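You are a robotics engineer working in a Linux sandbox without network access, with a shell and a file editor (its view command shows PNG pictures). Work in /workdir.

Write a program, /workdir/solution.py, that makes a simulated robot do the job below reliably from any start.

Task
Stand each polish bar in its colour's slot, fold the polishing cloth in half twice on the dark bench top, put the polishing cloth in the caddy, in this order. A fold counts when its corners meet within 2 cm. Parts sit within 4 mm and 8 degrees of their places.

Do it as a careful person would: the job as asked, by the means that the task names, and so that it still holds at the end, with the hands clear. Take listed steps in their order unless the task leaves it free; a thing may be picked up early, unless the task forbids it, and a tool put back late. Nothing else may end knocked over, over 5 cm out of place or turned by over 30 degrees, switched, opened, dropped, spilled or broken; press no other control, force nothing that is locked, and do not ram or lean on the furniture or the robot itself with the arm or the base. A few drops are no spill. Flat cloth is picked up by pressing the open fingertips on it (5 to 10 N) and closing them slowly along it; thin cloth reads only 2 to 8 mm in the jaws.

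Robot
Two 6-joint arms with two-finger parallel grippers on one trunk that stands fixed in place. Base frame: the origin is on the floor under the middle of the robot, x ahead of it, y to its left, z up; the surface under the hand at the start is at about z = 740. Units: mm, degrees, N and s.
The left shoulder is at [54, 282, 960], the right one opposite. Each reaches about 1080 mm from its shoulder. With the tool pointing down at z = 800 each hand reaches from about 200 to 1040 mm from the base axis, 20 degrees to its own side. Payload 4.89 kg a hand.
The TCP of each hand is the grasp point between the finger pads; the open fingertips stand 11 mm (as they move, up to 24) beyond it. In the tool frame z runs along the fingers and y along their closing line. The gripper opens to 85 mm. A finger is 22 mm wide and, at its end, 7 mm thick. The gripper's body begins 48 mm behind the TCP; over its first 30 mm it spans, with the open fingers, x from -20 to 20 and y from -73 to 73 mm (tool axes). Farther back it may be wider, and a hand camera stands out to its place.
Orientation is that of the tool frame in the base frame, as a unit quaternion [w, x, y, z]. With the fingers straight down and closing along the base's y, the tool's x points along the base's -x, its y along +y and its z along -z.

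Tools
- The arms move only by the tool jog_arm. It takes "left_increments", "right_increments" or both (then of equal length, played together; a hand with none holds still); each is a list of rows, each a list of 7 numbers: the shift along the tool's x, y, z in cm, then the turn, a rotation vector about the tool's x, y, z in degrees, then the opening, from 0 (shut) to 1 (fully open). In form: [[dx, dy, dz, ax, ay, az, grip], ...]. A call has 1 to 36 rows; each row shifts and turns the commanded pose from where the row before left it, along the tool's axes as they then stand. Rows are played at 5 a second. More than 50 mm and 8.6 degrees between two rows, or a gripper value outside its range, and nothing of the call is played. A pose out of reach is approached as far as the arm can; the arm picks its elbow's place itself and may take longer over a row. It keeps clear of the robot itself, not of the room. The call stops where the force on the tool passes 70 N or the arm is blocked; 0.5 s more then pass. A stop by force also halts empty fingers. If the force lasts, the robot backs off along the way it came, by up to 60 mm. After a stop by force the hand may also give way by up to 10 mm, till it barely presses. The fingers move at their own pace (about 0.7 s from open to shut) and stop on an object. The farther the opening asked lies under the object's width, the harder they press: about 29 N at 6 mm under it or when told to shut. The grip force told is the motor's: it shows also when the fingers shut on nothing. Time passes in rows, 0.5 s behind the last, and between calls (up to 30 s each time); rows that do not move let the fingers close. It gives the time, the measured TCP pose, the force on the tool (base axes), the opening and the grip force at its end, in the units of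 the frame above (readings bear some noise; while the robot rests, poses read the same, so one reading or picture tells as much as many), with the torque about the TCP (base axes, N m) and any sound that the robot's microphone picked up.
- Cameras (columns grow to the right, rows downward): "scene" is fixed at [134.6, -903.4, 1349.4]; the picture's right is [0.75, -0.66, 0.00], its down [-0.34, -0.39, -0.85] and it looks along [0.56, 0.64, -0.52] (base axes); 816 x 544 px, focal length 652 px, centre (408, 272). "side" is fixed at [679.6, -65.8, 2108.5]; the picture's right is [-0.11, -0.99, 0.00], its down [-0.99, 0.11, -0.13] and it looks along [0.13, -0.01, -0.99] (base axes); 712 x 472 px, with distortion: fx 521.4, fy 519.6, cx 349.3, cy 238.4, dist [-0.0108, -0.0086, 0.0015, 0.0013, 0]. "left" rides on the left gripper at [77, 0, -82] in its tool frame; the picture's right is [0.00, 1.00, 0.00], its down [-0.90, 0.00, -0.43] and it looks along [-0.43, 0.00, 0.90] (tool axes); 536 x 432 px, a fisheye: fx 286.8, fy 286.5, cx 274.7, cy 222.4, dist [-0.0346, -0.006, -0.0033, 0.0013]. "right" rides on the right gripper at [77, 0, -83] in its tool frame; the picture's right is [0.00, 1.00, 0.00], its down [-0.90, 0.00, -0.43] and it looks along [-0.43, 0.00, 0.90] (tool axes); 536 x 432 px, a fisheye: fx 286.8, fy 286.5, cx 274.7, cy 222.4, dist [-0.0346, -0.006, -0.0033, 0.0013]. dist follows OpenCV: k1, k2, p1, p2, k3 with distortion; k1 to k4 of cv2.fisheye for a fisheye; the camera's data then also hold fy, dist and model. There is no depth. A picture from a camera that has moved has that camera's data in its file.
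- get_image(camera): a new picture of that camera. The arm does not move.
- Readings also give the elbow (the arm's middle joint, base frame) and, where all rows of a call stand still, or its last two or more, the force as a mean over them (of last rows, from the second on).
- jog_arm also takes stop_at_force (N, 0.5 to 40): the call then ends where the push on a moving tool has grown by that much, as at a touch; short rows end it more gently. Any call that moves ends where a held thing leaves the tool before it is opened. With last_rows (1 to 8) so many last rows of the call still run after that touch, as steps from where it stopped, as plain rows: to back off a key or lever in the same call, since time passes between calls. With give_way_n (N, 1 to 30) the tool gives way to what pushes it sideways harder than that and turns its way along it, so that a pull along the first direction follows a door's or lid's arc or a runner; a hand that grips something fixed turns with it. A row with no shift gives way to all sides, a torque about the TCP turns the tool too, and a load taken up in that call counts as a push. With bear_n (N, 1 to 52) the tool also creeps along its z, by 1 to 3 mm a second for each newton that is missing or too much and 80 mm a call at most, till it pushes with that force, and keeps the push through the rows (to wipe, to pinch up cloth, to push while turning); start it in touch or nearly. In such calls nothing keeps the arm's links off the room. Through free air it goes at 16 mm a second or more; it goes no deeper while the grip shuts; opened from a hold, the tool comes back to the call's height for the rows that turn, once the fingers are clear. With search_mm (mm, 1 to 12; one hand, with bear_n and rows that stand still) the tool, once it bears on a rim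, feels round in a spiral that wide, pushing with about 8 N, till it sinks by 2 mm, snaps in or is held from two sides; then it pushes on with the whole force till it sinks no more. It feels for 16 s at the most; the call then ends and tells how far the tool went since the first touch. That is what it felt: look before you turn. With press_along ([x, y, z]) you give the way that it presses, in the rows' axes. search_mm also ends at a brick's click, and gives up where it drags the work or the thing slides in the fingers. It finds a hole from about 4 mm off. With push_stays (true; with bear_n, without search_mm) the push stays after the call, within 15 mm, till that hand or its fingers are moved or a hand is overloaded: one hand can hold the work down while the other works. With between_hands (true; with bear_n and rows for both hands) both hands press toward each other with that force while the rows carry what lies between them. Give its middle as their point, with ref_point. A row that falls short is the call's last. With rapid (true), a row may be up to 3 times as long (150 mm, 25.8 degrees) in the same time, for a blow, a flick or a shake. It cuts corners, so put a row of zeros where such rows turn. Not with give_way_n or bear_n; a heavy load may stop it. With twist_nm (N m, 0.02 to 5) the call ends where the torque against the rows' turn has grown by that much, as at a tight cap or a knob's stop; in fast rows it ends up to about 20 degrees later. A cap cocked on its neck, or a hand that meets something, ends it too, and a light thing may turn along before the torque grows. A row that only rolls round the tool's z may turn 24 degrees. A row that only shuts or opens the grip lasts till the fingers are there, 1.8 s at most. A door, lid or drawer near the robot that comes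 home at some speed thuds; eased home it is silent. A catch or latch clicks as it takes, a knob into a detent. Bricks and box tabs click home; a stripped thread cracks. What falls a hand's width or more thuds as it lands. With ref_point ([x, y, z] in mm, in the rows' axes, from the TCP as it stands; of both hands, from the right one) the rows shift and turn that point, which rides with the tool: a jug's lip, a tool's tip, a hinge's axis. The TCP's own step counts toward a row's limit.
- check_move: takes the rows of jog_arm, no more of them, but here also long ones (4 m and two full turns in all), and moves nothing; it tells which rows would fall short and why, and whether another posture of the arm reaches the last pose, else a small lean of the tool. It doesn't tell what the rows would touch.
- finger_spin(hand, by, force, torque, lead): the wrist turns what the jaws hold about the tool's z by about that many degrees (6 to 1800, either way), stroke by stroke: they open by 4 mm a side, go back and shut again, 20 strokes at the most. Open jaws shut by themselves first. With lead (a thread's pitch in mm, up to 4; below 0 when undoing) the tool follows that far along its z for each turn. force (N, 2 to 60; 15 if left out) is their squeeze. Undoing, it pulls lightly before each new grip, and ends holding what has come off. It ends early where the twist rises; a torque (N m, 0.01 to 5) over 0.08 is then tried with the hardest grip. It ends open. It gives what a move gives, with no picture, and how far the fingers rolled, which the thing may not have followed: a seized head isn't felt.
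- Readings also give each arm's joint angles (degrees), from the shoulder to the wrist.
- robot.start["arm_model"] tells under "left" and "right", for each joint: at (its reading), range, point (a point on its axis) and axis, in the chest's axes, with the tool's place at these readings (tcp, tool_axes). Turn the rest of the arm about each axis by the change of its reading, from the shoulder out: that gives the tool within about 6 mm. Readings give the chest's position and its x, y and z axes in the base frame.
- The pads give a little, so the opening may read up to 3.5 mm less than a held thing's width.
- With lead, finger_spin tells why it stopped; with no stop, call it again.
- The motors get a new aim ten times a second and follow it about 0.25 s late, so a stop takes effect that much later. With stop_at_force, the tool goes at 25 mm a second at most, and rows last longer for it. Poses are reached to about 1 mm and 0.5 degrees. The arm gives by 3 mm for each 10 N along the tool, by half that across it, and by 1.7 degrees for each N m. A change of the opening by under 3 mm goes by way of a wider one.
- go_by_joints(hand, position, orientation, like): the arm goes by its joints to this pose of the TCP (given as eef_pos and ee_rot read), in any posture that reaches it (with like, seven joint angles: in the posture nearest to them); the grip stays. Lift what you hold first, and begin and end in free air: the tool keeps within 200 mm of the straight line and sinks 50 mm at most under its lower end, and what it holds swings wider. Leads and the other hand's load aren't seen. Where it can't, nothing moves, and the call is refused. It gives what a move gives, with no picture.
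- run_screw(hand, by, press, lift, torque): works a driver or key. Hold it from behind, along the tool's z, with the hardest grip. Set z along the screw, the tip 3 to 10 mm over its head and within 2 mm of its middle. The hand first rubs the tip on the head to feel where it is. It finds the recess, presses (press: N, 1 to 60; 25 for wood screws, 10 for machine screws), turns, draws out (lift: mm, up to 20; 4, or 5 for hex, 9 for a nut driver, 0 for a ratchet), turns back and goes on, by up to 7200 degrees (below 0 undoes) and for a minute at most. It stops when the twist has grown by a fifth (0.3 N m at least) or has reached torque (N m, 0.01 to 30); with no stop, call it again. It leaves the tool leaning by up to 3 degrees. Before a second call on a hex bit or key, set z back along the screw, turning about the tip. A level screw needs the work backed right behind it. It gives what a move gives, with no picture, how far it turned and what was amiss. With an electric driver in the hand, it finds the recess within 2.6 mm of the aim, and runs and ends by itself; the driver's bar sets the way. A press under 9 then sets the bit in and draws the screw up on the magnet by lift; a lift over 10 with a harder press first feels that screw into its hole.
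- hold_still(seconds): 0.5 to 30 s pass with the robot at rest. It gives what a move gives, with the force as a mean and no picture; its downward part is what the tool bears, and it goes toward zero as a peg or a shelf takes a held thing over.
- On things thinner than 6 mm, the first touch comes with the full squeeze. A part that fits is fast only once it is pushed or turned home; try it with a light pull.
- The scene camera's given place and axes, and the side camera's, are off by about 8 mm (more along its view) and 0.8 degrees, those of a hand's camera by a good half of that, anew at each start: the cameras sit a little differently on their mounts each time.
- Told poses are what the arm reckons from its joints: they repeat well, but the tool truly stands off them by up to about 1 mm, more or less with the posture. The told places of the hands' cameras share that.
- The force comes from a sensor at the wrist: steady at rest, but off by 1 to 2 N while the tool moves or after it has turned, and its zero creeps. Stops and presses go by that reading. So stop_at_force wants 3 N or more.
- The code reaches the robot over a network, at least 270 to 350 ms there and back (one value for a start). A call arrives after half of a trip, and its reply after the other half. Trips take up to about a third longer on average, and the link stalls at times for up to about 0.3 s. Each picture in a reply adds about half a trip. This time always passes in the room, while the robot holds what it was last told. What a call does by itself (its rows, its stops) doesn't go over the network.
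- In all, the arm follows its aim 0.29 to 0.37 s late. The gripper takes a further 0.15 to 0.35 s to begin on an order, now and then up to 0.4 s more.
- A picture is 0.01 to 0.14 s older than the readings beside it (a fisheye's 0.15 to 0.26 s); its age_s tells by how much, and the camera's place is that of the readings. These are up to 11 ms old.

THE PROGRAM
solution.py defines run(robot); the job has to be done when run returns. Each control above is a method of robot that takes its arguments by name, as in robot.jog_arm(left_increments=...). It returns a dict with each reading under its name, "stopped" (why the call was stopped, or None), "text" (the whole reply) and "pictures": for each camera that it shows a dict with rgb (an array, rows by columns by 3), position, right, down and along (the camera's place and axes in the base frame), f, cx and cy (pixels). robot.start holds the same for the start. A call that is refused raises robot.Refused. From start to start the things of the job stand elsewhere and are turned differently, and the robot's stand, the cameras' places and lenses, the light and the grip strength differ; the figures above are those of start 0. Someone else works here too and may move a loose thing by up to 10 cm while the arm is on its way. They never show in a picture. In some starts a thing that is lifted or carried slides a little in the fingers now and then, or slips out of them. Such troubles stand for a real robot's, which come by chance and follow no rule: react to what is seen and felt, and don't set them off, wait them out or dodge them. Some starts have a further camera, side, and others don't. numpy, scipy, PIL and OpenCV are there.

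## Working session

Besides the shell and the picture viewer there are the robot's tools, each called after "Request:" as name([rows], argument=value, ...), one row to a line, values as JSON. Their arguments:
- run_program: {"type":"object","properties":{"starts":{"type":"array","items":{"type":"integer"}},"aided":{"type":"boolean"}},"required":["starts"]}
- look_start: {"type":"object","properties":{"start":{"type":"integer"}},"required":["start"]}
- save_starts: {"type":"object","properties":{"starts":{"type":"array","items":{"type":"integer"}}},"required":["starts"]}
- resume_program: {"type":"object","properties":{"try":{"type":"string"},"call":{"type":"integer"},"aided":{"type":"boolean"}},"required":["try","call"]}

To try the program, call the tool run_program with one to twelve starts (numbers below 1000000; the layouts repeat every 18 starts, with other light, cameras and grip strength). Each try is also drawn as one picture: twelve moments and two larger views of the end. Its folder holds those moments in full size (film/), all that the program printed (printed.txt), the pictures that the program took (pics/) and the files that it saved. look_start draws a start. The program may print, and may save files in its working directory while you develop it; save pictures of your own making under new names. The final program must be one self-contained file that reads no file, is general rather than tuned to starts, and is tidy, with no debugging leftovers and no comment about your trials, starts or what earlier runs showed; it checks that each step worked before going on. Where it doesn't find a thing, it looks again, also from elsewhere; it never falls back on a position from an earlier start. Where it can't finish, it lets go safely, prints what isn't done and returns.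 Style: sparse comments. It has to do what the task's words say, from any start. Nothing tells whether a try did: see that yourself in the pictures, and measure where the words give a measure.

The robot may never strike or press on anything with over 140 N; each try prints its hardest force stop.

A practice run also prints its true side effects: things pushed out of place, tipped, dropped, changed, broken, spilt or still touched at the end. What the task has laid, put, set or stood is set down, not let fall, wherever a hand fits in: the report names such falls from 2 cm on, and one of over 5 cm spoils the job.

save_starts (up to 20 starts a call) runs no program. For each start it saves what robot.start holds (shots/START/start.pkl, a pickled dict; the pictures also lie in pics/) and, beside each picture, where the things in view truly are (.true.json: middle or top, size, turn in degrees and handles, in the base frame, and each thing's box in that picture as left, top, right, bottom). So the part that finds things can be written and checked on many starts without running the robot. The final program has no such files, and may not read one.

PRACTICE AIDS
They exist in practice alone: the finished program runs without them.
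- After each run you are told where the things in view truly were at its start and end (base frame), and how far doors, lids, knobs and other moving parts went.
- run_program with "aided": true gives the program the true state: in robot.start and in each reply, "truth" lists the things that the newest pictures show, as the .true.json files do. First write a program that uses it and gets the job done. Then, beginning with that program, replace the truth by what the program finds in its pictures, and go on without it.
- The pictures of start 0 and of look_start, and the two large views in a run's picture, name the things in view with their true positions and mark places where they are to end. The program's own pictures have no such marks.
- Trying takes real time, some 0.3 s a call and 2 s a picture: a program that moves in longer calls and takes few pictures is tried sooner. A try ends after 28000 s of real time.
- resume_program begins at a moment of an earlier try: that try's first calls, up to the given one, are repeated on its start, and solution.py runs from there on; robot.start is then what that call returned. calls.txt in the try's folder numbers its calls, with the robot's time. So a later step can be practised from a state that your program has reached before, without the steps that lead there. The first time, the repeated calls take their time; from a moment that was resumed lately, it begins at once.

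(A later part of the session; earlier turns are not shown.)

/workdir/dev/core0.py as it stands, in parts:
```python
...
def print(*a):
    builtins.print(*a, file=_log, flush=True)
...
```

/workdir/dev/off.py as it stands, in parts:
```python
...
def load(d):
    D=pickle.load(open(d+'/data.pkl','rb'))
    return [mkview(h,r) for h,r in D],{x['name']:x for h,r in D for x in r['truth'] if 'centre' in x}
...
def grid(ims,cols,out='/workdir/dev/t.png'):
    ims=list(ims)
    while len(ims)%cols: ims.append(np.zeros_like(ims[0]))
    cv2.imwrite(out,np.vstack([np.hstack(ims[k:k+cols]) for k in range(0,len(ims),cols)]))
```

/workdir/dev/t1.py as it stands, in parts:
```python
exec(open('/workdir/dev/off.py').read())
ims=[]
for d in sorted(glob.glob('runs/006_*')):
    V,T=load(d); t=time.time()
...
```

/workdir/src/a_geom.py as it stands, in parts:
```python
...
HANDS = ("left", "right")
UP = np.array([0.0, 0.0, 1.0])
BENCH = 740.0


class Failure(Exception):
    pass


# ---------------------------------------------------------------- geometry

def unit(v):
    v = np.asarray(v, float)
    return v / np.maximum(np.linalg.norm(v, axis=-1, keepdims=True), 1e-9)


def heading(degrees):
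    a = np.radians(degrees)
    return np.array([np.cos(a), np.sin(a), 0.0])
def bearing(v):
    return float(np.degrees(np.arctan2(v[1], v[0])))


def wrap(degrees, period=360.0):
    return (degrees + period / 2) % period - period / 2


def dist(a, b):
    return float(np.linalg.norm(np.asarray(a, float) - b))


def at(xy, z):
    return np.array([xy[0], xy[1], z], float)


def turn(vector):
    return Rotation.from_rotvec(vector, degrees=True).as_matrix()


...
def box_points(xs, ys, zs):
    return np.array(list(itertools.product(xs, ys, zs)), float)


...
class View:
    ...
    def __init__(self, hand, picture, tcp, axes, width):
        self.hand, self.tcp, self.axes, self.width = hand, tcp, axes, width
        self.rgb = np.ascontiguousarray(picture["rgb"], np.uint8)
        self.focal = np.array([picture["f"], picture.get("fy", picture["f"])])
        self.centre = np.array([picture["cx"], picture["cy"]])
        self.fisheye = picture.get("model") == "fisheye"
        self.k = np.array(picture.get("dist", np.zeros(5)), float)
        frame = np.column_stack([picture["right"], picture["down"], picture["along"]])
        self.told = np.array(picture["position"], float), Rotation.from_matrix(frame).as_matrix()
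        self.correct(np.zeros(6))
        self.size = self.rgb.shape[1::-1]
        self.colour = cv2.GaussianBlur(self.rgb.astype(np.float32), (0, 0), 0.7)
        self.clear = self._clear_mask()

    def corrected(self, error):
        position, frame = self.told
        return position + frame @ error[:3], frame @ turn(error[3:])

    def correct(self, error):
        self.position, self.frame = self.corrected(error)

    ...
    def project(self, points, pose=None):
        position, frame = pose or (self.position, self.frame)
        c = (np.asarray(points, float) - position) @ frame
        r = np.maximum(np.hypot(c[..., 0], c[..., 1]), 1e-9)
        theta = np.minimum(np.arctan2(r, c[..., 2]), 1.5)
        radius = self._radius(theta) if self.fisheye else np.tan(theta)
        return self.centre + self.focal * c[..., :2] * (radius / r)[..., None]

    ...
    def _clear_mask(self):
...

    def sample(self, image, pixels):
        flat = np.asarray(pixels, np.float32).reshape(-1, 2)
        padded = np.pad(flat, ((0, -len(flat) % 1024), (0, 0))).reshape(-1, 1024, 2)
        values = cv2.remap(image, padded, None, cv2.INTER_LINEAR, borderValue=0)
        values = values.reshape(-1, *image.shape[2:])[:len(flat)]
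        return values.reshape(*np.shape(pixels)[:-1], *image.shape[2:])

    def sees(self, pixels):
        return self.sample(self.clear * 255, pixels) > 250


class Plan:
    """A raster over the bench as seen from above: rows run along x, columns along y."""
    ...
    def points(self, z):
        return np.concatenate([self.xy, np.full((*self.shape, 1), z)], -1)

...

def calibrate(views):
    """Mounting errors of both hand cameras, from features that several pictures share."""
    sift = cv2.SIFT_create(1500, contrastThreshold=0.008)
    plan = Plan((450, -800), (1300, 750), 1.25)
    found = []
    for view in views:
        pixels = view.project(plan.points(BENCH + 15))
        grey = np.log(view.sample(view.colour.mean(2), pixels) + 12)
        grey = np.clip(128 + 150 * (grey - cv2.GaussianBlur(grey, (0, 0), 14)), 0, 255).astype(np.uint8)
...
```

```bash
cd /workdir; cat > dev/t2.py <<'E'
exec(open('/workdir/dev/off.py').read())
from collections import defaultdict
S=defaultdict(list)
plan=Plan((670,-500),(1000,480),10)
for d in sorted(glob.glob('runs/006_*')):
    V,T=load(d); row=[]
    for v in V:
        px=v.project(plan.points(740)); c=v.sample(v.colour,px)[v.sees(px)]
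        L=np.log(c+4); ok=(np.abs(L[:,0]-L[:,2])<.25)&(c.mean(1)<215)&(c.mean(1)>50)
        ref=np.median(c[ok],0); row.append((v.hand[0],ref.astype(int).tolist()))
        for k,x in T.items():
            if 'bar' in k: P=[at(x['centre'],z) for z in (812,795,775,755)]
            elif k=='caddy': P=[at(x['centre'],748)+[dx,dy,0] for dx in(-50,30) for dy in (-50,0,50)]
            elif 'cloth' in k: P=[at(x['centre'],765)+[dx,dy,0] for dx in(-10,30) for dy in (-20,0,20)]
            else: continue
            px=v.project(np.array(P))
            if dist(v.position,P[0])<420:
                for c in v.sample(v.colour,px)[v.sees(px)]: S[k].append(np.log(c+4)-np.log(ref+4))
        S['table']+=list((L[ok]-np.log(ref+4))[::20])
    print(d,row[:2],row[4:6],row[8:10],row[12:14])
for k,a in S.items():
    a=np.array(a); f=np.column_stack([a[:,0]-a[:,1],a[:,2]-a[:,1],a.mean(1)])
    print(k,len(a),'r-g',np.percentile(f[:,0],[5,25,50,75,95]).round(2),'b-g',np.percentile(f[:,1],[5,25,50,75,95]).round(2),'l',np.percentile(f[:,2],[5,25,50,75,95]).round(2))
V,T=load('runs/006_start3'); x=T['caddy']['centre']
plan=Plan((x[0]+60,x[1]-125),(x[0]+150,x[1]+125),1/6)
V2,T2=load('runs/006_start12'); x2=T2['caddy']['centre']; plan2=Plan((x2[0]+60,x2[1]-125),(x2[0]+150,x2[1]+125),1/6)
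ims=[v.sample(v.rgb[:,:,::-1].copy(),v.project(p.points(776))) for v,p in ((V[12],plan),(V2[12],plan2))]
for im in ims:
    for i in range(0,250,10): cv2.line(im,(i*6,0),(i*6,12),(0,255,255)); cv2.putText(im,str(i-125),(i*6-10,26),0,.4,(0,0,0))
    for i in range(0,90,10): cv2.line(im,(0,i*6),(12,i*6),(0,255,255)); cv2.putText(im,str(i+60),(14,i*6+4),0,.4,(0,0,0))
grid(ims,1)
E
python3 dev/t2.py
```

```text
runs/006_start0 [('l', [131, 130, 136]), ('r', [149, 151, 164])] [('l', [135, 134, 140]), ('r', [135, 135, 145])] [('l', [128, 127, 132]), ('r', [125, 127, 139])] [('r', [150, 152, 166]), ('r', [125, 127, 138])]
runs/006_start12 [('l', [140, 139, 143]), ('r', [161, 161, 165])] [('l', [160, 158, 162]), ('r', [133, 132, 134])] [('l', [146, 145, 149]), ('r', [142, 142, 145])] [('r', [149, 148, 150]), ('r', [165, 163, 166])]
runs/006_start16 [('l', [119, 124, 137]), ('r', [143, 144, 153])] [('l', [112, 116, 128]), ('r', [120, 119, 125])] [('l', [131, 137, 151]), ('r', [147, 146, 155])] [('r', [148, 147, 157]), ('r', [147, 147, 155])]
runs/006_start17 [('l', [148, 148, 152]), ('r', [172, 176, 180])] [('l', [166, 168, 171]), ('r', [125, 126, 127])] [('l', [155, 156, 159]), ('r', [151, 153, 155])] [('r', [156, 160, 163]), ('r', [153, 156, 158])]
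runs/006_start3 [('l', [149, 155, 166]), ('r', [170, 171, 180])] [('l', [133, 139, 149]), ('r', [152, 152, 161])] [('l', [129, 135, 144]), ('r', [149, 150, 160])] [('r', [169, 169, 179]), ('r', [169, 170, 179])]
runs/006_start6 [('l', [141, 144, 157]), ('r', [189, 189, 203])] [('l', [133, 137, 147]), ('r', [133, 131, 141])] [('l', [141, 145, 158]), ('r', [167, 167, 179])] [('r', [155, 154, 166]), ('r', [158, 158, 169])]
runs/006_start7 [('l', [152, 154, 161]), ('r', [182, 181, 186])] [('l', [143, 145, 151]), ('r', [164, 162, 166])] [('l', [171, 173, 181]), ('r', [157, 157, 161])] [('r', [182, 180, 185]), ('r', [187, 185, 190])]
runs/006_start8 [('l', [154, 156, 163]), ('r', [162, 159, 164])] [('l', [137, 139, 145]), ('r', [124, 120, 124])] [('l', [134, 137, 143]), ('r', [130, 127, 132])] [('r', [162, 159, 166]), ('r', [187, 185, 192])]
green polish bar 180 r-g [-0.53 -0.5  -0.48 -0.45 -0.42] b-g [-0.49 -0.48 -0.45 -0.43 -0.4 ] l [-0.92 -0.66 -0.33 -0.13 -0.  ]
table 7716 r-g [-0.01 -0.    0.    0.01  0.03] b-g [-0.07 -0.    0.    0.01  0.02] l [-0.38 -0.1  -0.    0.05  0.11]
black polish bar 177 r-g [0.03 0.05 0.05 0.06 0.09] b-g [-0.05 -0.03 -0.03 -0.02 -0.  ] l [-1.33 -1.09 -0.81 -0.49 -0.37]
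brown polish bar 172 r-g [0.33 0.34 0.37 0.38 0.4 ] b-g [-0.41 -0.38 -0.36 -0.35 -0.33] l [-1.01 -0.67 -0.43 -0.16 -0.01]
white polish bar 212 r-g [-0.01  0.    0.03  0.06  0.1 ] b-g [-0.13 -0.1  -0.07 -0.05 -0.02] l [-0.03  0.15  0.32  0.41  0.57]
blue polish bar 135 r-g [-0.34 -0.32 -0.31 -0.27 -0.23] b-g [0.22 0.34 0.43 0.47 0.48] l [-0.79 -0.61 -0.28  0.07  0.13]
red polish bar 155 r-g [0.62 0.88 1.06 1.11 1.17] b-g [-0.21 -0.1  -0.09 -0.08 -0.06] l [-1.06 -0.74 -0.53 -0.13 -0.02]
caddy 317 r-g [0.17 0.24 0.27 0.29 0.31] b-g [-0.44 -0.41 -0.39 -0.35 -0.3 ] l [-0.17 -0.05  0.03  0.11  0.33]
polishing cloth 187 r-g [0.15 0.2  0.22 0.25 0.31] b-g [-1.04 -0.95 -0.82 -0.66 -0.5 ] l [-0.86 -0.37 -0.1   0.04  0.21]
```

View /workdir/dev/t.png

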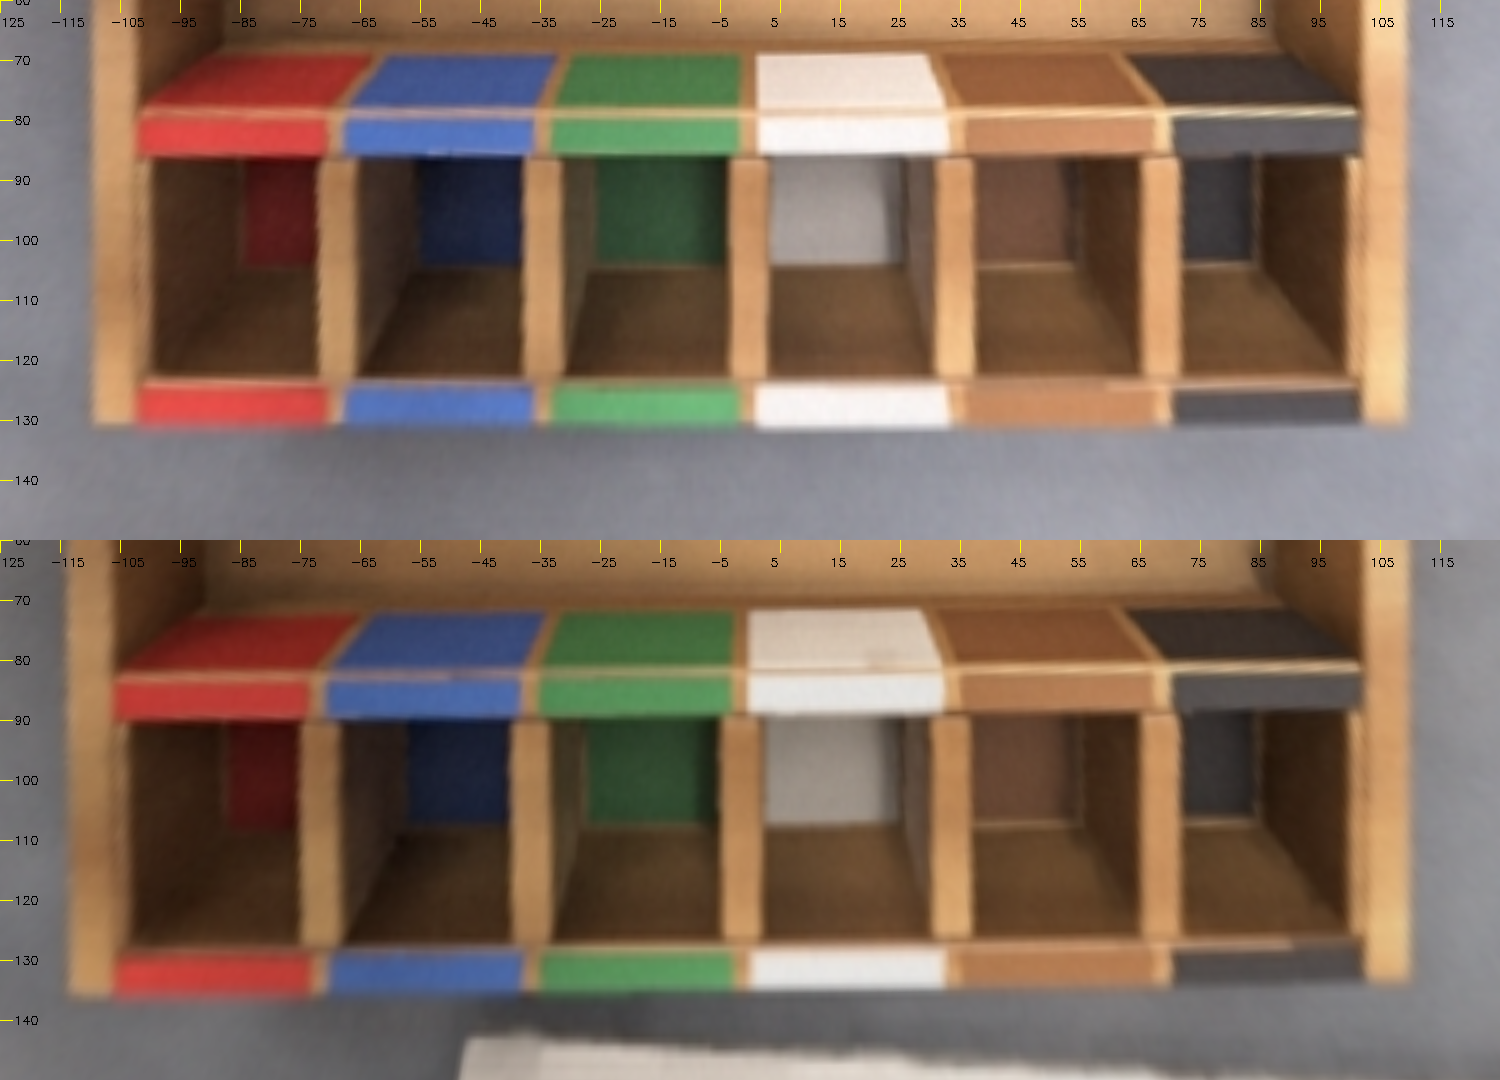

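```bash
cd /workdir; python3 - <<'E'
s=open('src/a_geom.py').read()
s=s[:s.index('def calibrate(views)')].rstrip()+'\n'
s=s.replace('''        self.clear = self._clear_mask()
''','''        self.clear = self._clear_mask()
        self.tones = self._tones()
        self._maps = {}
''')
s=s.replace('''    def sample(self, image, pixels):''','''    def _tones(self):
        """Red and blue against green, and lightness, as logarithms relative to the bench top."""
        log = np.log(self.colour + 4)
        pixels = self.project(Plan((660, -560), (1020, 560), 8).points(BENCH))
        seen = self.sample(log, pixels)[self.sees(pixels)]
        seen = seen[(np.ptp(seen, axis=1) < 0.25) & (seen.mean(1) > 4.0)]
        log -= np.median(seen, 0) if len(seen) > 20 else np.float32(4.95)
        return np.dstack([log[..., 0] - log[..., 1], log[..., 2] - log[..., 1], log.mean(2)])

    def likeness(self, name):
        """How much each pixel looks like the named colour, from 0 to 1."""
        if name not in self._maps:
            red, blue, light = np.moveaxis(self.tones, -1, 0)
            r, b, r_spread, b_spread = TONES[name]
            value = np.exp(-0.5 * (((red - r) / r_spread) ** 2 + ((blue - b) / b_spread) ** 2) ** 2)
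            if name == "black":
                value *= np.clip((-light - 0.15) / 0.35, 0, 1)
            elif name == "white":
                value *= np.clip((light - 1.5 * blue - 0.08) / 0.22, 0, 1)
            self._maps[name] = value.astype(np.float32)
        return self._maps[name]

    def sample(self, image, pixels):''')
s=s.replace('''BENCH = 740.0
''','''BENCH = 740.0

COLOURS = ("black", "brown", "white", "green", "blue", "red")
TONES = {  # log(red / green), log(blue / green) and their spreads
    "black": (0.05, -0.03, 0.12, 0.12), "brown": (0.38, -0.36, 0.09, 0.15), "white": (0.03, -0.07, 0.11, 0.14),
    "green": (-0.48, -0.45, 0.24, 0.24), "blue": (-0.31, 0.42, 0.2, 0.26), "red": (1.02, -0.1, 0.42, 0.24),
    "wood": (0.29, -0.42, 0.16, 0.22), "cloth": (0.24, -0.92, 0.2, 0.42), "bench": (0.0, 0.0, 0.08, 0.1),
}

BAR = np.array([36.0, 26.0, 75.0])
CADDY = np.array([274.0, 224.0, 36.0])  # its x points to the row of slots
CADDY_FLOOR = 8.0
TRAY_X, TRAY = -23.0, np.array([212.0, 208.0])
SLOT_X, SLOT = 109.5, np.array([39.0, 29.0])
SLOT_YS = 35.0 * np.arange(2.5, -3, -1)
''')
s=s.replace('''        self.size = self.rgb.shape[1::-1]
''','')
open('src/a_geom.py','w').write(s)
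E
cat > src/b_fit.py <<'E'


# ---------------------------------------------------------------- rigid things

class Box:
    """A rigid thing with the edges by which it is fitted to pictures."""

    def __init__(self, name, size, centre, axes, spacing):
        self.name, self.size, self.centre, self.axes = name, size, np.array(centre, float), axes
        self.quality = 0.0
        self.edges = []
        for k in range(3):
            i, j = (k + 1) % 3, (k + 2) % 3
            for a, b in itertools.product((-1, 1), repeat=2):
                n, m = a * np.eye(3)[i], b * np.eye(3)[j]
                self.add_edge((n + m) * size / 2, np.eye(3)[k] * size, spacing, n, m)

    def add_edge(self, middle, span, spacing, face, other_face):
        count = max(int(np.linalg.norm(span) / spacing), 3)
        for t in (np.arange(count) + 0.5) / count - 0.5:
            self.edges.append([middle + 0.88 * t * span, unit(span), face, other_face])

    @property
    def yaw(self):
        return bearing(self.axes[:, 0])

    def world(self, local):
        return self.centre + np.asarray(local, float) @ self.axes.T

    def local(self, points):
        return (np.asarray(points, float) - self.centre) @ self.axes

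    def corners(self):
        return self.world(box_points(*[(-s / 2, s / 2) for s in self.size]))

    def gap(self, points):
        return np.linalg.norm(np.maximum(np.abs(self.local(points)) - self.size / 2, 0), axis=-1)

    def hides(self, eye, points):
        start, half = self.local(eye), self.size / 2 + 1.0
        run = self.local(points) - start
        run[np.abs(run) < 1e-6] = 1e-6
        t0, t1 = (-half - start) / run, (half - start) / run
        enter, leave = np.minimum(t0, t1).max(-1), np.maximum(t0, t1).min(-1)
        return (enter < leave) & (enter < 0.985) & (leave > 0)

    def moved(self, change):
        return self.centre + change[:3], turn(change[3:]) @ self.axes


def make_bar(name, centre, axes):
    return Box(name, BAR, centre, axes, 4.5)


def make_caddy(xy, yaw):
    caddy = Box("wood", CADDY, at(xy, BENCH + CADDY[2] / 2), turn(yaw * UP), 9)
    openings = [((TRAY_X, 0), TRAY, 12)] + [((SLOT_X, y), SLOT, 6) for y in SLOT_YS]
    for middle, size, spacing in openings:
        for k, side in itertools.product((0, 1), (-1, 1)):
            offset = np.eye(3)[k] * side * size[k] / 2
            caddy.add_edge(at(middle, CADDY[2] / 2) + offset, np.eye(3)[1 - k] * size[1 - k], spacing, UP, UP)
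    return caddy


def edge_marks(view, box, others, reach, by_likeness):
    """Where the picture shows the box's edges: (model points, picture normals, offsets, found, on outline)."""
    local, along, face, other_face = np.moveaxis(np.array(box.edges), 1, 0)
    sight = unit(box.local(view.position) - local)
    facing = np.stack([(sight * face).sum(1), (sight * other_face).sum(1)])
    outline = (facing.max(0) > 0.08) & (facing.min(0) < -0.03)
    keep = outline if by_likeness else outline | (facing.min(0) > 0.12)
    points = box.world(local)
    pixels = view.project(points)
    tangent = unit(view.project(box.world(local + along)) - pixels)
    normal = tangent[:, ::-1] * [1, -1]
    normal *= np.where(((view.project(box.world(local - face - other_face)) - pixels) * normal).sum(1) > 0, -1, 1)[:, None]
    steps = np.arange(-reach - 1.5, reach + 1.6, 0.5)
    line = pixels[:, None] + normal[:, None] * steps[:, None]
    keep &= view.sees(line).all(1) & (np.linalg.norm(points - view.position, axis=1) < 620)
    for other in others:
        if other is not box and not (other.name == "wood" and lies_in_tray(box, other)):
            keep &= ~other.hides(view.position, points)
    if not keep.any():
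        return local[:0], normal[:0], np.zeros(0), keep[:0], keep[:0]
    local, pixels, normal, line, outline = local[keep], pixels[keep], normal[keep], line[keep], outline[keep]
    if by_likeness:
        profile = view.sample(view.likeness(box.name), line)
        strength, floor = profile[:, :-4] - profile[:, 4:], 0.15
    else:
        profile = view.sample(view.colour, line)
        strength, floor = np.linalg.norm(profile[:, :-2] - profile[:, 2:], axis=-1)[:, 1:-1], 4.0
    steps = steps[2:-2]
    best = (strength * np.exp(-0.5 * (steps / (1.2 * reach)) ** 2))[:, 1:-1].argmax(1) + 1
    before, peak, after = (strength[np.arange(len(best)), best + d] for d in (-1, 0, 1))
    shift = np.clip(0.5 * (after - before) / np.maximum(2 * peak - before - after, 1e-6), -1, 1)
    found = (peak > floor) & (np.abs(shift) < 1)
    return local, normal, (pixels * normal).sum(1) + steps[best] + 0.5 * shift, found, outline


def lies_in_tray(box, caddy):
    return bool((np.abs(caddy.local(box.centre)[:2] - (TRAY_X, 0)) < TRAY / 2).all())


STANDING = np.array([30, 30, 0, 0, 0, 30.0])
LOOSE = np.array([15, 15, 15, 15, 15, 15.0])
ROUGH = ((10, True), (5, True), (2.5, False), (1.5, False))
FINE = ((3, False), (1.5, False))


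def fit_boxes(views, boxes, others=(), stages=ROUGH, freedom=STANDING, errors=None):
    """Moves the boxes onto their edges in the views; with errors, also corrects the cameras' mounts."""
    free = np.flatnonzero(freedom)
    spread = np.concatenate([np.tile([5, 5, 5, 0.5, 0.5, 0.5], 2 * (errors is not None)), np.tile(freedom[free], len(boxes))])
    first = 12 * (errors is not None)
    for reach, by_likeness in stages:
        marks = []
        for view in views:
            parts = [edge_marks(view, box, [*boxes, *others], reach, by_likeness) for box in boxes]
            owner = np.concatenate([np.full(p[3].sum(), k) for k, p in enumerate(parts)])
            marks.append((view, owner, *(np.concatenate([p[i][p[3]] for p in parts]) for i in range(3))))

        def poses(x):
            changes = np.zeros((len(boxes), 6))
            changes[:, free] = x[first:].reshape(len(boxes), -1)
            return [box.moved(change) for box, change in zip(boxes, changes)]

        def residuals(x):
            centres, axes = map(np.array, zip(*poses(x)))
            out = [0.3 * x / spread]
            for view, owner, local, normal, offset in marks:
                pose = view.corrected(x[:12].reshape(2, 6)[HANDS.index(view.hand)]) if first else None
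                points = centres[owner] + np.einsum("nij,nj->ni", axes[owner], local)
                out.append((view.project(points, pose) * normal).sum(1) - offset)
            return np.concatenate(out)

        x = np.zeros(len(spread))
        if first:
            x[:12] = np.concatenate([errors[hand] for hand in HANDS])
        x = least_squares(residuals, x, loss="cauchy", f_scale=0.3 * reach, max_nfev=12, x_scale=spread, ftol=1e-4).x
        for box, pose in zip(boxes, poses(x)):
            box.centre, box.axes = pose
        if first:
            errors.update(zip(HANDS, x[:12].reshape(2, 6)))
            for view in views:
                view.correct(errors[view.hand])
    for box in boxes:
        box.quality = fit_quality(views, box, [*boxes, *others])


def fit_quality(views, box, others):
    """Share of the visible outline that lies on an edge, times how well the colour inside agrees."""
    hits, inside = [], []
    for view in views:
        local, normal, offset, found, outline = edge_marks(view, box, others, 2.5, False)
        if outline.any():
            miss = np.abs((view.project(box.world(local)) * normal).sum(1) - offset)
            hits.append((found & (miss < 1.3))[outline])
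            inset = local[outline] - 4 * np.sign(local[outline]) * (np.abs(local[outline]) > box.size / 2 - 0.1)
            inside.append(view.sample(view.likeness(box.name), view.project(box.world(inset))))
    if sum(map(len, hits)) < 12:
        return 0.0
    return float(np.concatenate(hits).mean() * min(1, np.concatenate(inside).mean() / 0.55))


def agreement(views, name, points, others=()):
    """Mean likeness over the views of points shaped (..., samples, 3); nearer views count more."""
    total, weights = 0.0, 0.0
    for view in views:
        pixels = view.project(points)
        weight = view.sees(pixels) * np.minimum(1, (300 / np.linalg.norm(points - view.position, axis=-1)) ** 3)
        for other in others:
            weight = weight * ~other.hides(view.position, points)
        total = total + (weight * view.sample(view.likeness(name), pixels)).sum(-1)
        weights = weights + weight.sum(-1)
    return total / (weights + 0.08 * points.shape[-2])


def peaks(score, count, radius):
    tops = np.argwhere((score == ndimage.maximum_filter(score, radius)) & (score > 0.12))
    return sorted(map(tuple, tops), key=lambda cell: -score[cell])[:count]


RESTS = (np.eye(3), turn([0, 90, 0]), turn([90, 0, 0]))


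def find_bar(views, name, others, near=None, rests=RESTS[:1]):
    """The bar of this colour, standing or in one of the other rests, or None."""
    plan = Plan((570, -720), (1150, 680), 6) if near is None else Plan(near[:2] - 150, near[:2] + 150, 5)
    caddy = next((box for box in others if box.name == "wood"), None)
    bars = [box for box in others if box is not caddy]
    results = []
    for rest in rests:
        height = np.abs(rest[2]) @ BAR
        levels = BENCH + height * np.array([0.95, 0.8, 0.55, 0.3])
        score = agreement(views, name, np.stack([plan.points(z) for z in levels], -2))
        score -= ndimage.uniform_filter(score, int(130 / plan.step))
        for cell in peaks(score, 3, int(40 / plan.step)):
            bar = make_bar(name, at(plan.xy[cell], BENCH + height / 2), rest)
            if caddy and lies_in_tray(bar, caddy):
                bar.centre[2] += CADDY_FLOOR
            shifts = box_points(np.arange(-16, 17, 4), np.arange(-16, 17, 4), [0]) * (1 if rest is RESTS[0] else 1.5)
            inner = box_points(*[np.linspace(3 - s / 2, s / 2 - 3, 3) for s in BAR]) @ rest.T
            turns = np.array([turn(a * UP) for a in range(0, 180, 12)])
            points = bar.centre + shifts[:, None, None] + np.einsum("aij,nj->ani", turns, inner)
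            fits = ndimage.uniform_filter1d(agreement(views, name, points), 2, axis=1, mode="wrap")
            i, a = np.unravel_index(fits.argmax(), fits.shape)
            bar.centre, bar.axes = bar.centre + shifts[i], turns[a] @ rest
            if all(dist(bar.centre, other.centre) > 20 for other in bars):
                bar.quality = fits.max()
                results.append((bar, fits.max() * score[cell]))
    return [bar for bar, _ in sorted(results, key=lambda r: -r[1])]


def find_caddy(views):
    """The caddy and the colours of its slots, in the order of SLOT_YS."""
    plan = Plan((520, -800), (1300, 760), 6)
    wood = agreement(views, "wood", plan.points(BENCH + 22)[..., None, :]).astype(np.float32)
    bench = agreement(views, "bench", plan.points(BENCH + 22)[..., None, :]).astype(np.float32)
    grid = (np.indices((65, 65)).transpose(1, 2, 0) - 32) * plan.step
    best = (-np.inf, None, None)
    for yaw in range(0, 180, 5):
        beyond = (np.abs(grid @ turn(yaw * UP)[:2, :2]) - CADDY[:2] / 2).max(-1)
        inner, ring = (beyond < 0).astype(np.float32), ((beyond > 8) & (beyond < 30)).astype(np.float32)
        score = cv2.filter2D(wood - bench, -1, inner / inner.sum()) + cv2.filter2D(bench - wood, -1, ring / ring.sum())
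        best = max(best, (score.max(), yaw, np.unravel_index(score.argmax(), score.shape)), key=lambda b: b[0])
    if best[0] < 0.7:
        return None
    choices = [make_caddy(plan.xy[best[2]], best[1] + flip) for flip in (0, 180)]
    fit_boxes(views, choices[:1], stages=ROUGH[:2])
    choices[1].centre, choices[1].axes = choices[0].moved(np.array([0, 0, 0, 0, 0, 180.0]))
    band = box_points(np.arange(80, 137, 4), np.arange(-104, 105, 4), [12])
    return max(choices, key=lambda c: sum(agreement(views, name, c.world(band)) for name in ("green", "blue", "red")))


def slot_colours(views, caddy):
    marks = box_points((86.5, 133), (-9, 0, 9), [CADDY[2] / 2])
    points = caddy.world(marks + np.outer(SLOT_YS, [0, 1, 0])[:, None])
    votes = np.array([agreement(views, name, points) for name in COLOURS])
    names, slots = linear_sum_assignment(-votes)
    return {COLOURS[n]: SLOT_YS[s] for n, s in zip(names, slots)}
E
cat > dev/t1.py <<'E'
exec(open('/workdir/dev/off.py').read())
ims=[]
for d in sorted(glob.glob('runs/006_*')):
    V,T=load(d); t=time.time(); S=V[:12]
    caddy=find_caddy(S); t1=time.time()
    bars=[]
    for n in COLOURS:
        c=find_bar(S,n,[caddy]); bars.append(c[0])
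    t2=time.time()
    def rep(b):
        x=T['caddy' if b.name=='wood' else b.name+' polish bar']
        return f"{b.name}:{(b.centre-x['centre'])[:2].round(1).tolist()},{wrap(b.yaw-x['yaw']-90,180 if b.name!='wood' else 360):.1f},q{b.quality:.2f}"
    print(d,*[rep(b) for b in [caddy]+bars])
    err={h:np.zeros(6) for h in HANDS}
    fit_boxes(S,[caddy]+bars,errors=err,stages=((12,True),)+ROUGH)
    print('   ',*[rep(b) for b in [caddy]+bars])
    print('   ',{h:e.round(2).tolist() for h,e in err.items()},np.round([t1-t,t2-t1,time.time()-t2],1),''.join(k[:2] for k,y in sorted(slot_colours(S,caddy).items(),key=lambda k:-k[1])))
    out=[]
    for v,b in zip(V[12:],[caddy,caddy]+bars):
        v.correct(err[v.hand]); fit_boxes([v],[b],[caddy]+bars,stages=FINE); out.append(rep(b))
    print('   close',*out)
E
python3 dev/t1.py
```

```text
runs/006_start0 wood:[1.9, -3.0],0.2,q0.58 black:[-1.0, 2.0],5.0,q0.78 brown:[4.0, 8.0],-84.0,q0.72 white:[-4.0, 0.0],6.0,q0.72 green:[2.0, -2.0],31.0,q0.81 blue:[0.0, 6.0],4.0,q0.81 red:[4.0, 3.0],86.0,q0.77
    wood:[-0.9, 0.3],0.1,q0.88 black:[-0.9, 1.0],2.0,q0.88 brown:[-0.5, -4.7],77.6,q0.72 white:[-1.5, 1.1],-0.5,q0.86 green:[-0.1, 1.3],4.1,q0.87 blue:[-1.1, 0.7],2.0,q0.89 red:[-2.3, 1.9],82.4,q0.50
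    {'left': [1.37, -2.05, -13.26, -0.04, -0.29, 0.41], 'right': [5.94, -0.82, 6.39, 0.18, -0.29, 0.12]} [0.6 2.2 1.8] blbrwhgrblre
   close wood:[-0.8, 0.5],0.0,q1.00 wood:[-0.2, 0.6],-0.3,q1.00 black:[-0.1, 0.4],2.8,q0.90 brown:[0.6, -3.5],74.3,q0.50 white:[-0.6, 1.3],2.9,q0.79
runs/006_start12 wood:[-1.3, -1.9],0.4,q0.70 black:[-5.0, -3.0],3.0,q0.84 brown:[-3.0, -4.0],27.0,q0.79 white:[-2.0, -3.0],12.0,q0.75 green:[-5.0, -3.0],2.0,q0.89 blue:[-3.0, -5.0],8.0,q0.89 red:[1.0, -5.0],11.0,q0.86
    wood:[-0.1, -0.3],0.1,q0.86 black:[-0.0, -0.2],-2.0,q0.97 brown:[0.5, -1.1],4.3,q0.93 white:[-0.1, -0.3],-0.2,q0.87 green:[0.4, 2.0],-1.0,q0.87 blue:[-0.0, -0.8],0.1,q0.94 red:[1.0, 0.3],0.6,q0.91
    {'left': [1.08, 5.23, 0.23, 0.04, 0.24, 0.24], 'right': [0.61, 1.28, 0.77, -0.15, 0.08, 0.43]} [0.6 2.1 1.8] blbrwhgrblre
   close wood:[0.4, -0.3],-0.0,q0.98 wood:[0.7, -0.3],-0.2,q0.96 black:[0.2, 0.2],-1.8,q0.94 brown:[0.5, 1.0],0.4,q1.00 white:[-0.3, -0.9],-0.1,q0.76
runs/006_start16 wood:[0.3, -0.4],-0.2,q0.25 black:[0.0, 1.0],16.0,q0.88 brown:[-2.0, -4.0],32.0,q0.69 white:[-1.0, 3.0],-2.0,q0.65 green:[1.0, -3.0],11.0,q0.86 blue:[-2.0, 1.0],15.0,q0.82 red:[6.0, -5.0],18.0,q0.78
    wood:[-0.4, -1.0],0.1,q0.84 black:[0.4, -0.3],1.1,q0.92 brown:[0.6, -0.1],5.6,q0.74 white:[-0.2, -0.8],0.5,q0.81 green:[-1.0, -0.3],-0.1,q0.90 blue:[-0.4, -0.7],0.6,q0.94 red:[0.2, -0.8],1.7,q0.88
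    {'left': [0.97, -4.21, 2.9, -0.03, 0.18, -0.32], 'right': [-3.67, 3.58, -4.58, 0.0, 0.16, -0.08]} [0.6 2.2 1.7] blbrwhgrblre
   close wood:[0.6, -1.9],0.0,q0.98 wood:[0.4, -0.7],-0.1,q0.96 black:[-0.4, 0.4],-0.3,q0.97 brown:[-0.3, -0.2],3.4,q0.86 white:[-0.8, -1.4],1.6,q0.88
runs/006_start17 wood:[3.1, 2.8],-0.4,q0.24 black:[1.0, 7.0],11.0,q0.83 brown:[2.0, 3.0],16.0,q0.78 white:[-1.0, 4.0],28.0,q0.80 green:[3.0, 2.0],7.0,q0.85 blue:[3.0, 3.0],13.0,q0.81 red:[2.0, 3.0],6.0,q0.78
    wood:[-0.1, -0.1],0.1,q0.76 black:[-1.5, -0.3],-0.2,q0.75 brown:[-1.0, 0.3],-2.1,q0.88 white:[-0.3, -0.1],1.0,q0.86 green:[-0.5, -0.1],-0.7,q0.88 blue:[0.2, -0.2],0.5,q0.89 red:[-0.5, -1.2],0.4,q0.92
    {'left': [-4.18, -1.04, -7.1, 0.12, 0.19, -0.42], 'right': [-0.97, 3.37, -5.8, 0.24, -0.24, -0.26]} [0.6 2.  2.1] blbrwhgrblre
   close wood:[-0.5, -0.4],0.1,q0.98 wood:[0.2, -0.5],0.1,q1.00 black:[0.2, 0.1],3.3,q0.91 brown:[-0.1, 0.4],0.6,q0.94 white:[-0.3, 0.3],-2.1,q0.94
runs/006_start3 wood:[-2.3, -0.2],0.2,q0.41 black:[1.0, -1.0],-3.0,q0.89 brown:[-2.0, 5.0],34.0,q0.75 white:[-4.0, 0.0],10.0,q0.85 green:[-3.0, 6.0],-88.0,q0.80 blue:[-6.0, -1.0],-0.0,q0.70 red:[-2.0, -3.0],19.0,q0.69
    wood:[-1.5, -0.8],-0.1,q0.82 black:[-1.6, -1.3],-1.0,q0.93 brown:[1.5, -0.4],-23.6,q0.59 white:[-1.3, -0.5],0.5,q0.89 green:[0.1, 0.1],-70.4,q0.66 blue:[-0.7, 0.3],-3.0,q0.91 red:[-0.2, -0.5],2.7,q0.98
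    {'left': [1.62, 6.26, -13.02, 0.42, 0.07, 0.09], 'right': [0.48, 3.42, -1.5, -0.15, -0.21, 0.08]} [0.5 1.7 1.9] blbrwhgrblre
   close wood:[-1.2, 0.0],-0.2,q0.98 wood:[-0.8, -0.1],-0.3,q1.00 black:[-1.1, -1.1],-0.8,q0.64 brown:[1.0, 0.1],-16.9,q0.56 white:[-1.4, -0.3],-3.0,q0.74
runs/006_start6 wood:[-4.8, 2.9],-0.7,q0.31 black:[5.0, 9.0],-6.0,q0.73 brown:[1.0, 2.0],42.0,q0.80 white:[-8.0, 3.0],11.0,q0.80 green:[1.0, 4.0],16.0,q0.82 blue:[-8.0, -1.0],5.0,q0.86 red:[0.0, 4.0],8.0,q0.81
    wood:[-0.4, -0.1],0.0,q0.84 black:[-1.0, 0.1],-5.1,q0.90 brown:[-1.4, 5.4],52.8,q0.41 white:[-0.8, 0.7],0.3,q0.92 green:[-1.0, -0.4],0.1,q0.86 blue:[-0.6, -0.7],3.5,q0.82 red:[-0.8, -0.3],1.6,q0.86
    {'left': [-2.05, 4.17, -13.01, 0.44, -0.04, 0.31], 'right': [-4.66, 5.43, 6.65, 0.07, 0.15, 0.0]} [0.5 1.6 1.4] blbrwhgrblre
   close wood:[-0.2, -0.0],0.0,q0.96 wood:[-0.6, -0.9],0.0,q0.94 black:[-0.2, 0.6],-1.4,q1.00 brown:[-1.0, 3.4],49.3,q0.23 white:[-0.3, 1.0],-1.4,q0.88
runs/006_start7 wood:[2.3, -1.0],-0.5,q0.51 black:[2.0, 4.0],15.0,q0.88 brown:[0.0, -1.0],6.0,q0.83 white:[-10.0, -4.0],-2.0,q0.57 green:[0.0, -1.0],1.0,q0.85 blue:[1.0, 6.0],8.0,q0.77 red:[0.0, 3.0],11.0,q0.68
    wood:[0.5, -1.1],-0.1,q0.85 black:[1.0, -0.6],0.6,q0.79 brown:[0.3, 1.3],-0.2,q0.91 white:[-0.5, -0.4],-2.2,q0.83 green:[0.4, -1.0],-2.4,q0.90 blue:[0.1, 0.3],-0.7,q0.86 red:[1.0, 0.5],1.5,q0.92
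    {'left': [1.77, 4.46, -4.69, 0.48, 0.04, 0.24], 'right': [-6.48, 0.92, 7.66, 0.25, 0.36, -0.33]} [0.6 2.  2.3] blbrwhgrblre
   close wood:[0.8, -0.8],-0.2,q0.98 wood:[1.4, -0.9],-0.6,q0.90 black:[1.0, -0.9],0.9,q0.97 brown:[0.1, 1.6],-2.0,q0.94 white:[1.2, 0.2],2.9,q1.00
runs/006_start8 wood:[1.9, -0.3],-0.6,q0.00 black:[-1.0, 4.0],8.0,q0.93 brown:[1.0, 1.0],27.0,q0.77 white:[-1.0, 1.0],12.0,q0.75 green:[1.0, -1.0],9.0,q0.86 blue:[3.0, 2.0],-4.0,q0.87 red:[1.0, -2.0],8.0,q0.90
    wood:[-0.4, -0.2],-0.4,q0.88 black:[0.9, 0.0],-1.2,q0.92 brown:[-0.9, -1.1],9.6,q0.93 white:[-0.4, -0.4],-2.3,q0.88 green:[-1.8, 0.9],1.3,q0.84 blue:[0.5, 0.2],-5.6,q0.93 red:[-1.2, 1.5],-1.1,q0.85
    {'left': [-1.23, -3.96, -4.52, -0.04, 0.33, -0.1], 'right': [-0.61, -3.72, -0.54, -0.38, -0.04, -0.2]} [0.4 1.9 1.9] blbrwhgrblre
   close wood:[-0.3, 0.3],-0.3,q0.72 wood:[0.4, -0.1],-0.3,q0.93 black:[1.4, 0.7],-3.5,q0.88 brown:[-0.1, -0.1],-1.0,q0.88 white:[-0.7, -1.6],3.9,q0.78
```

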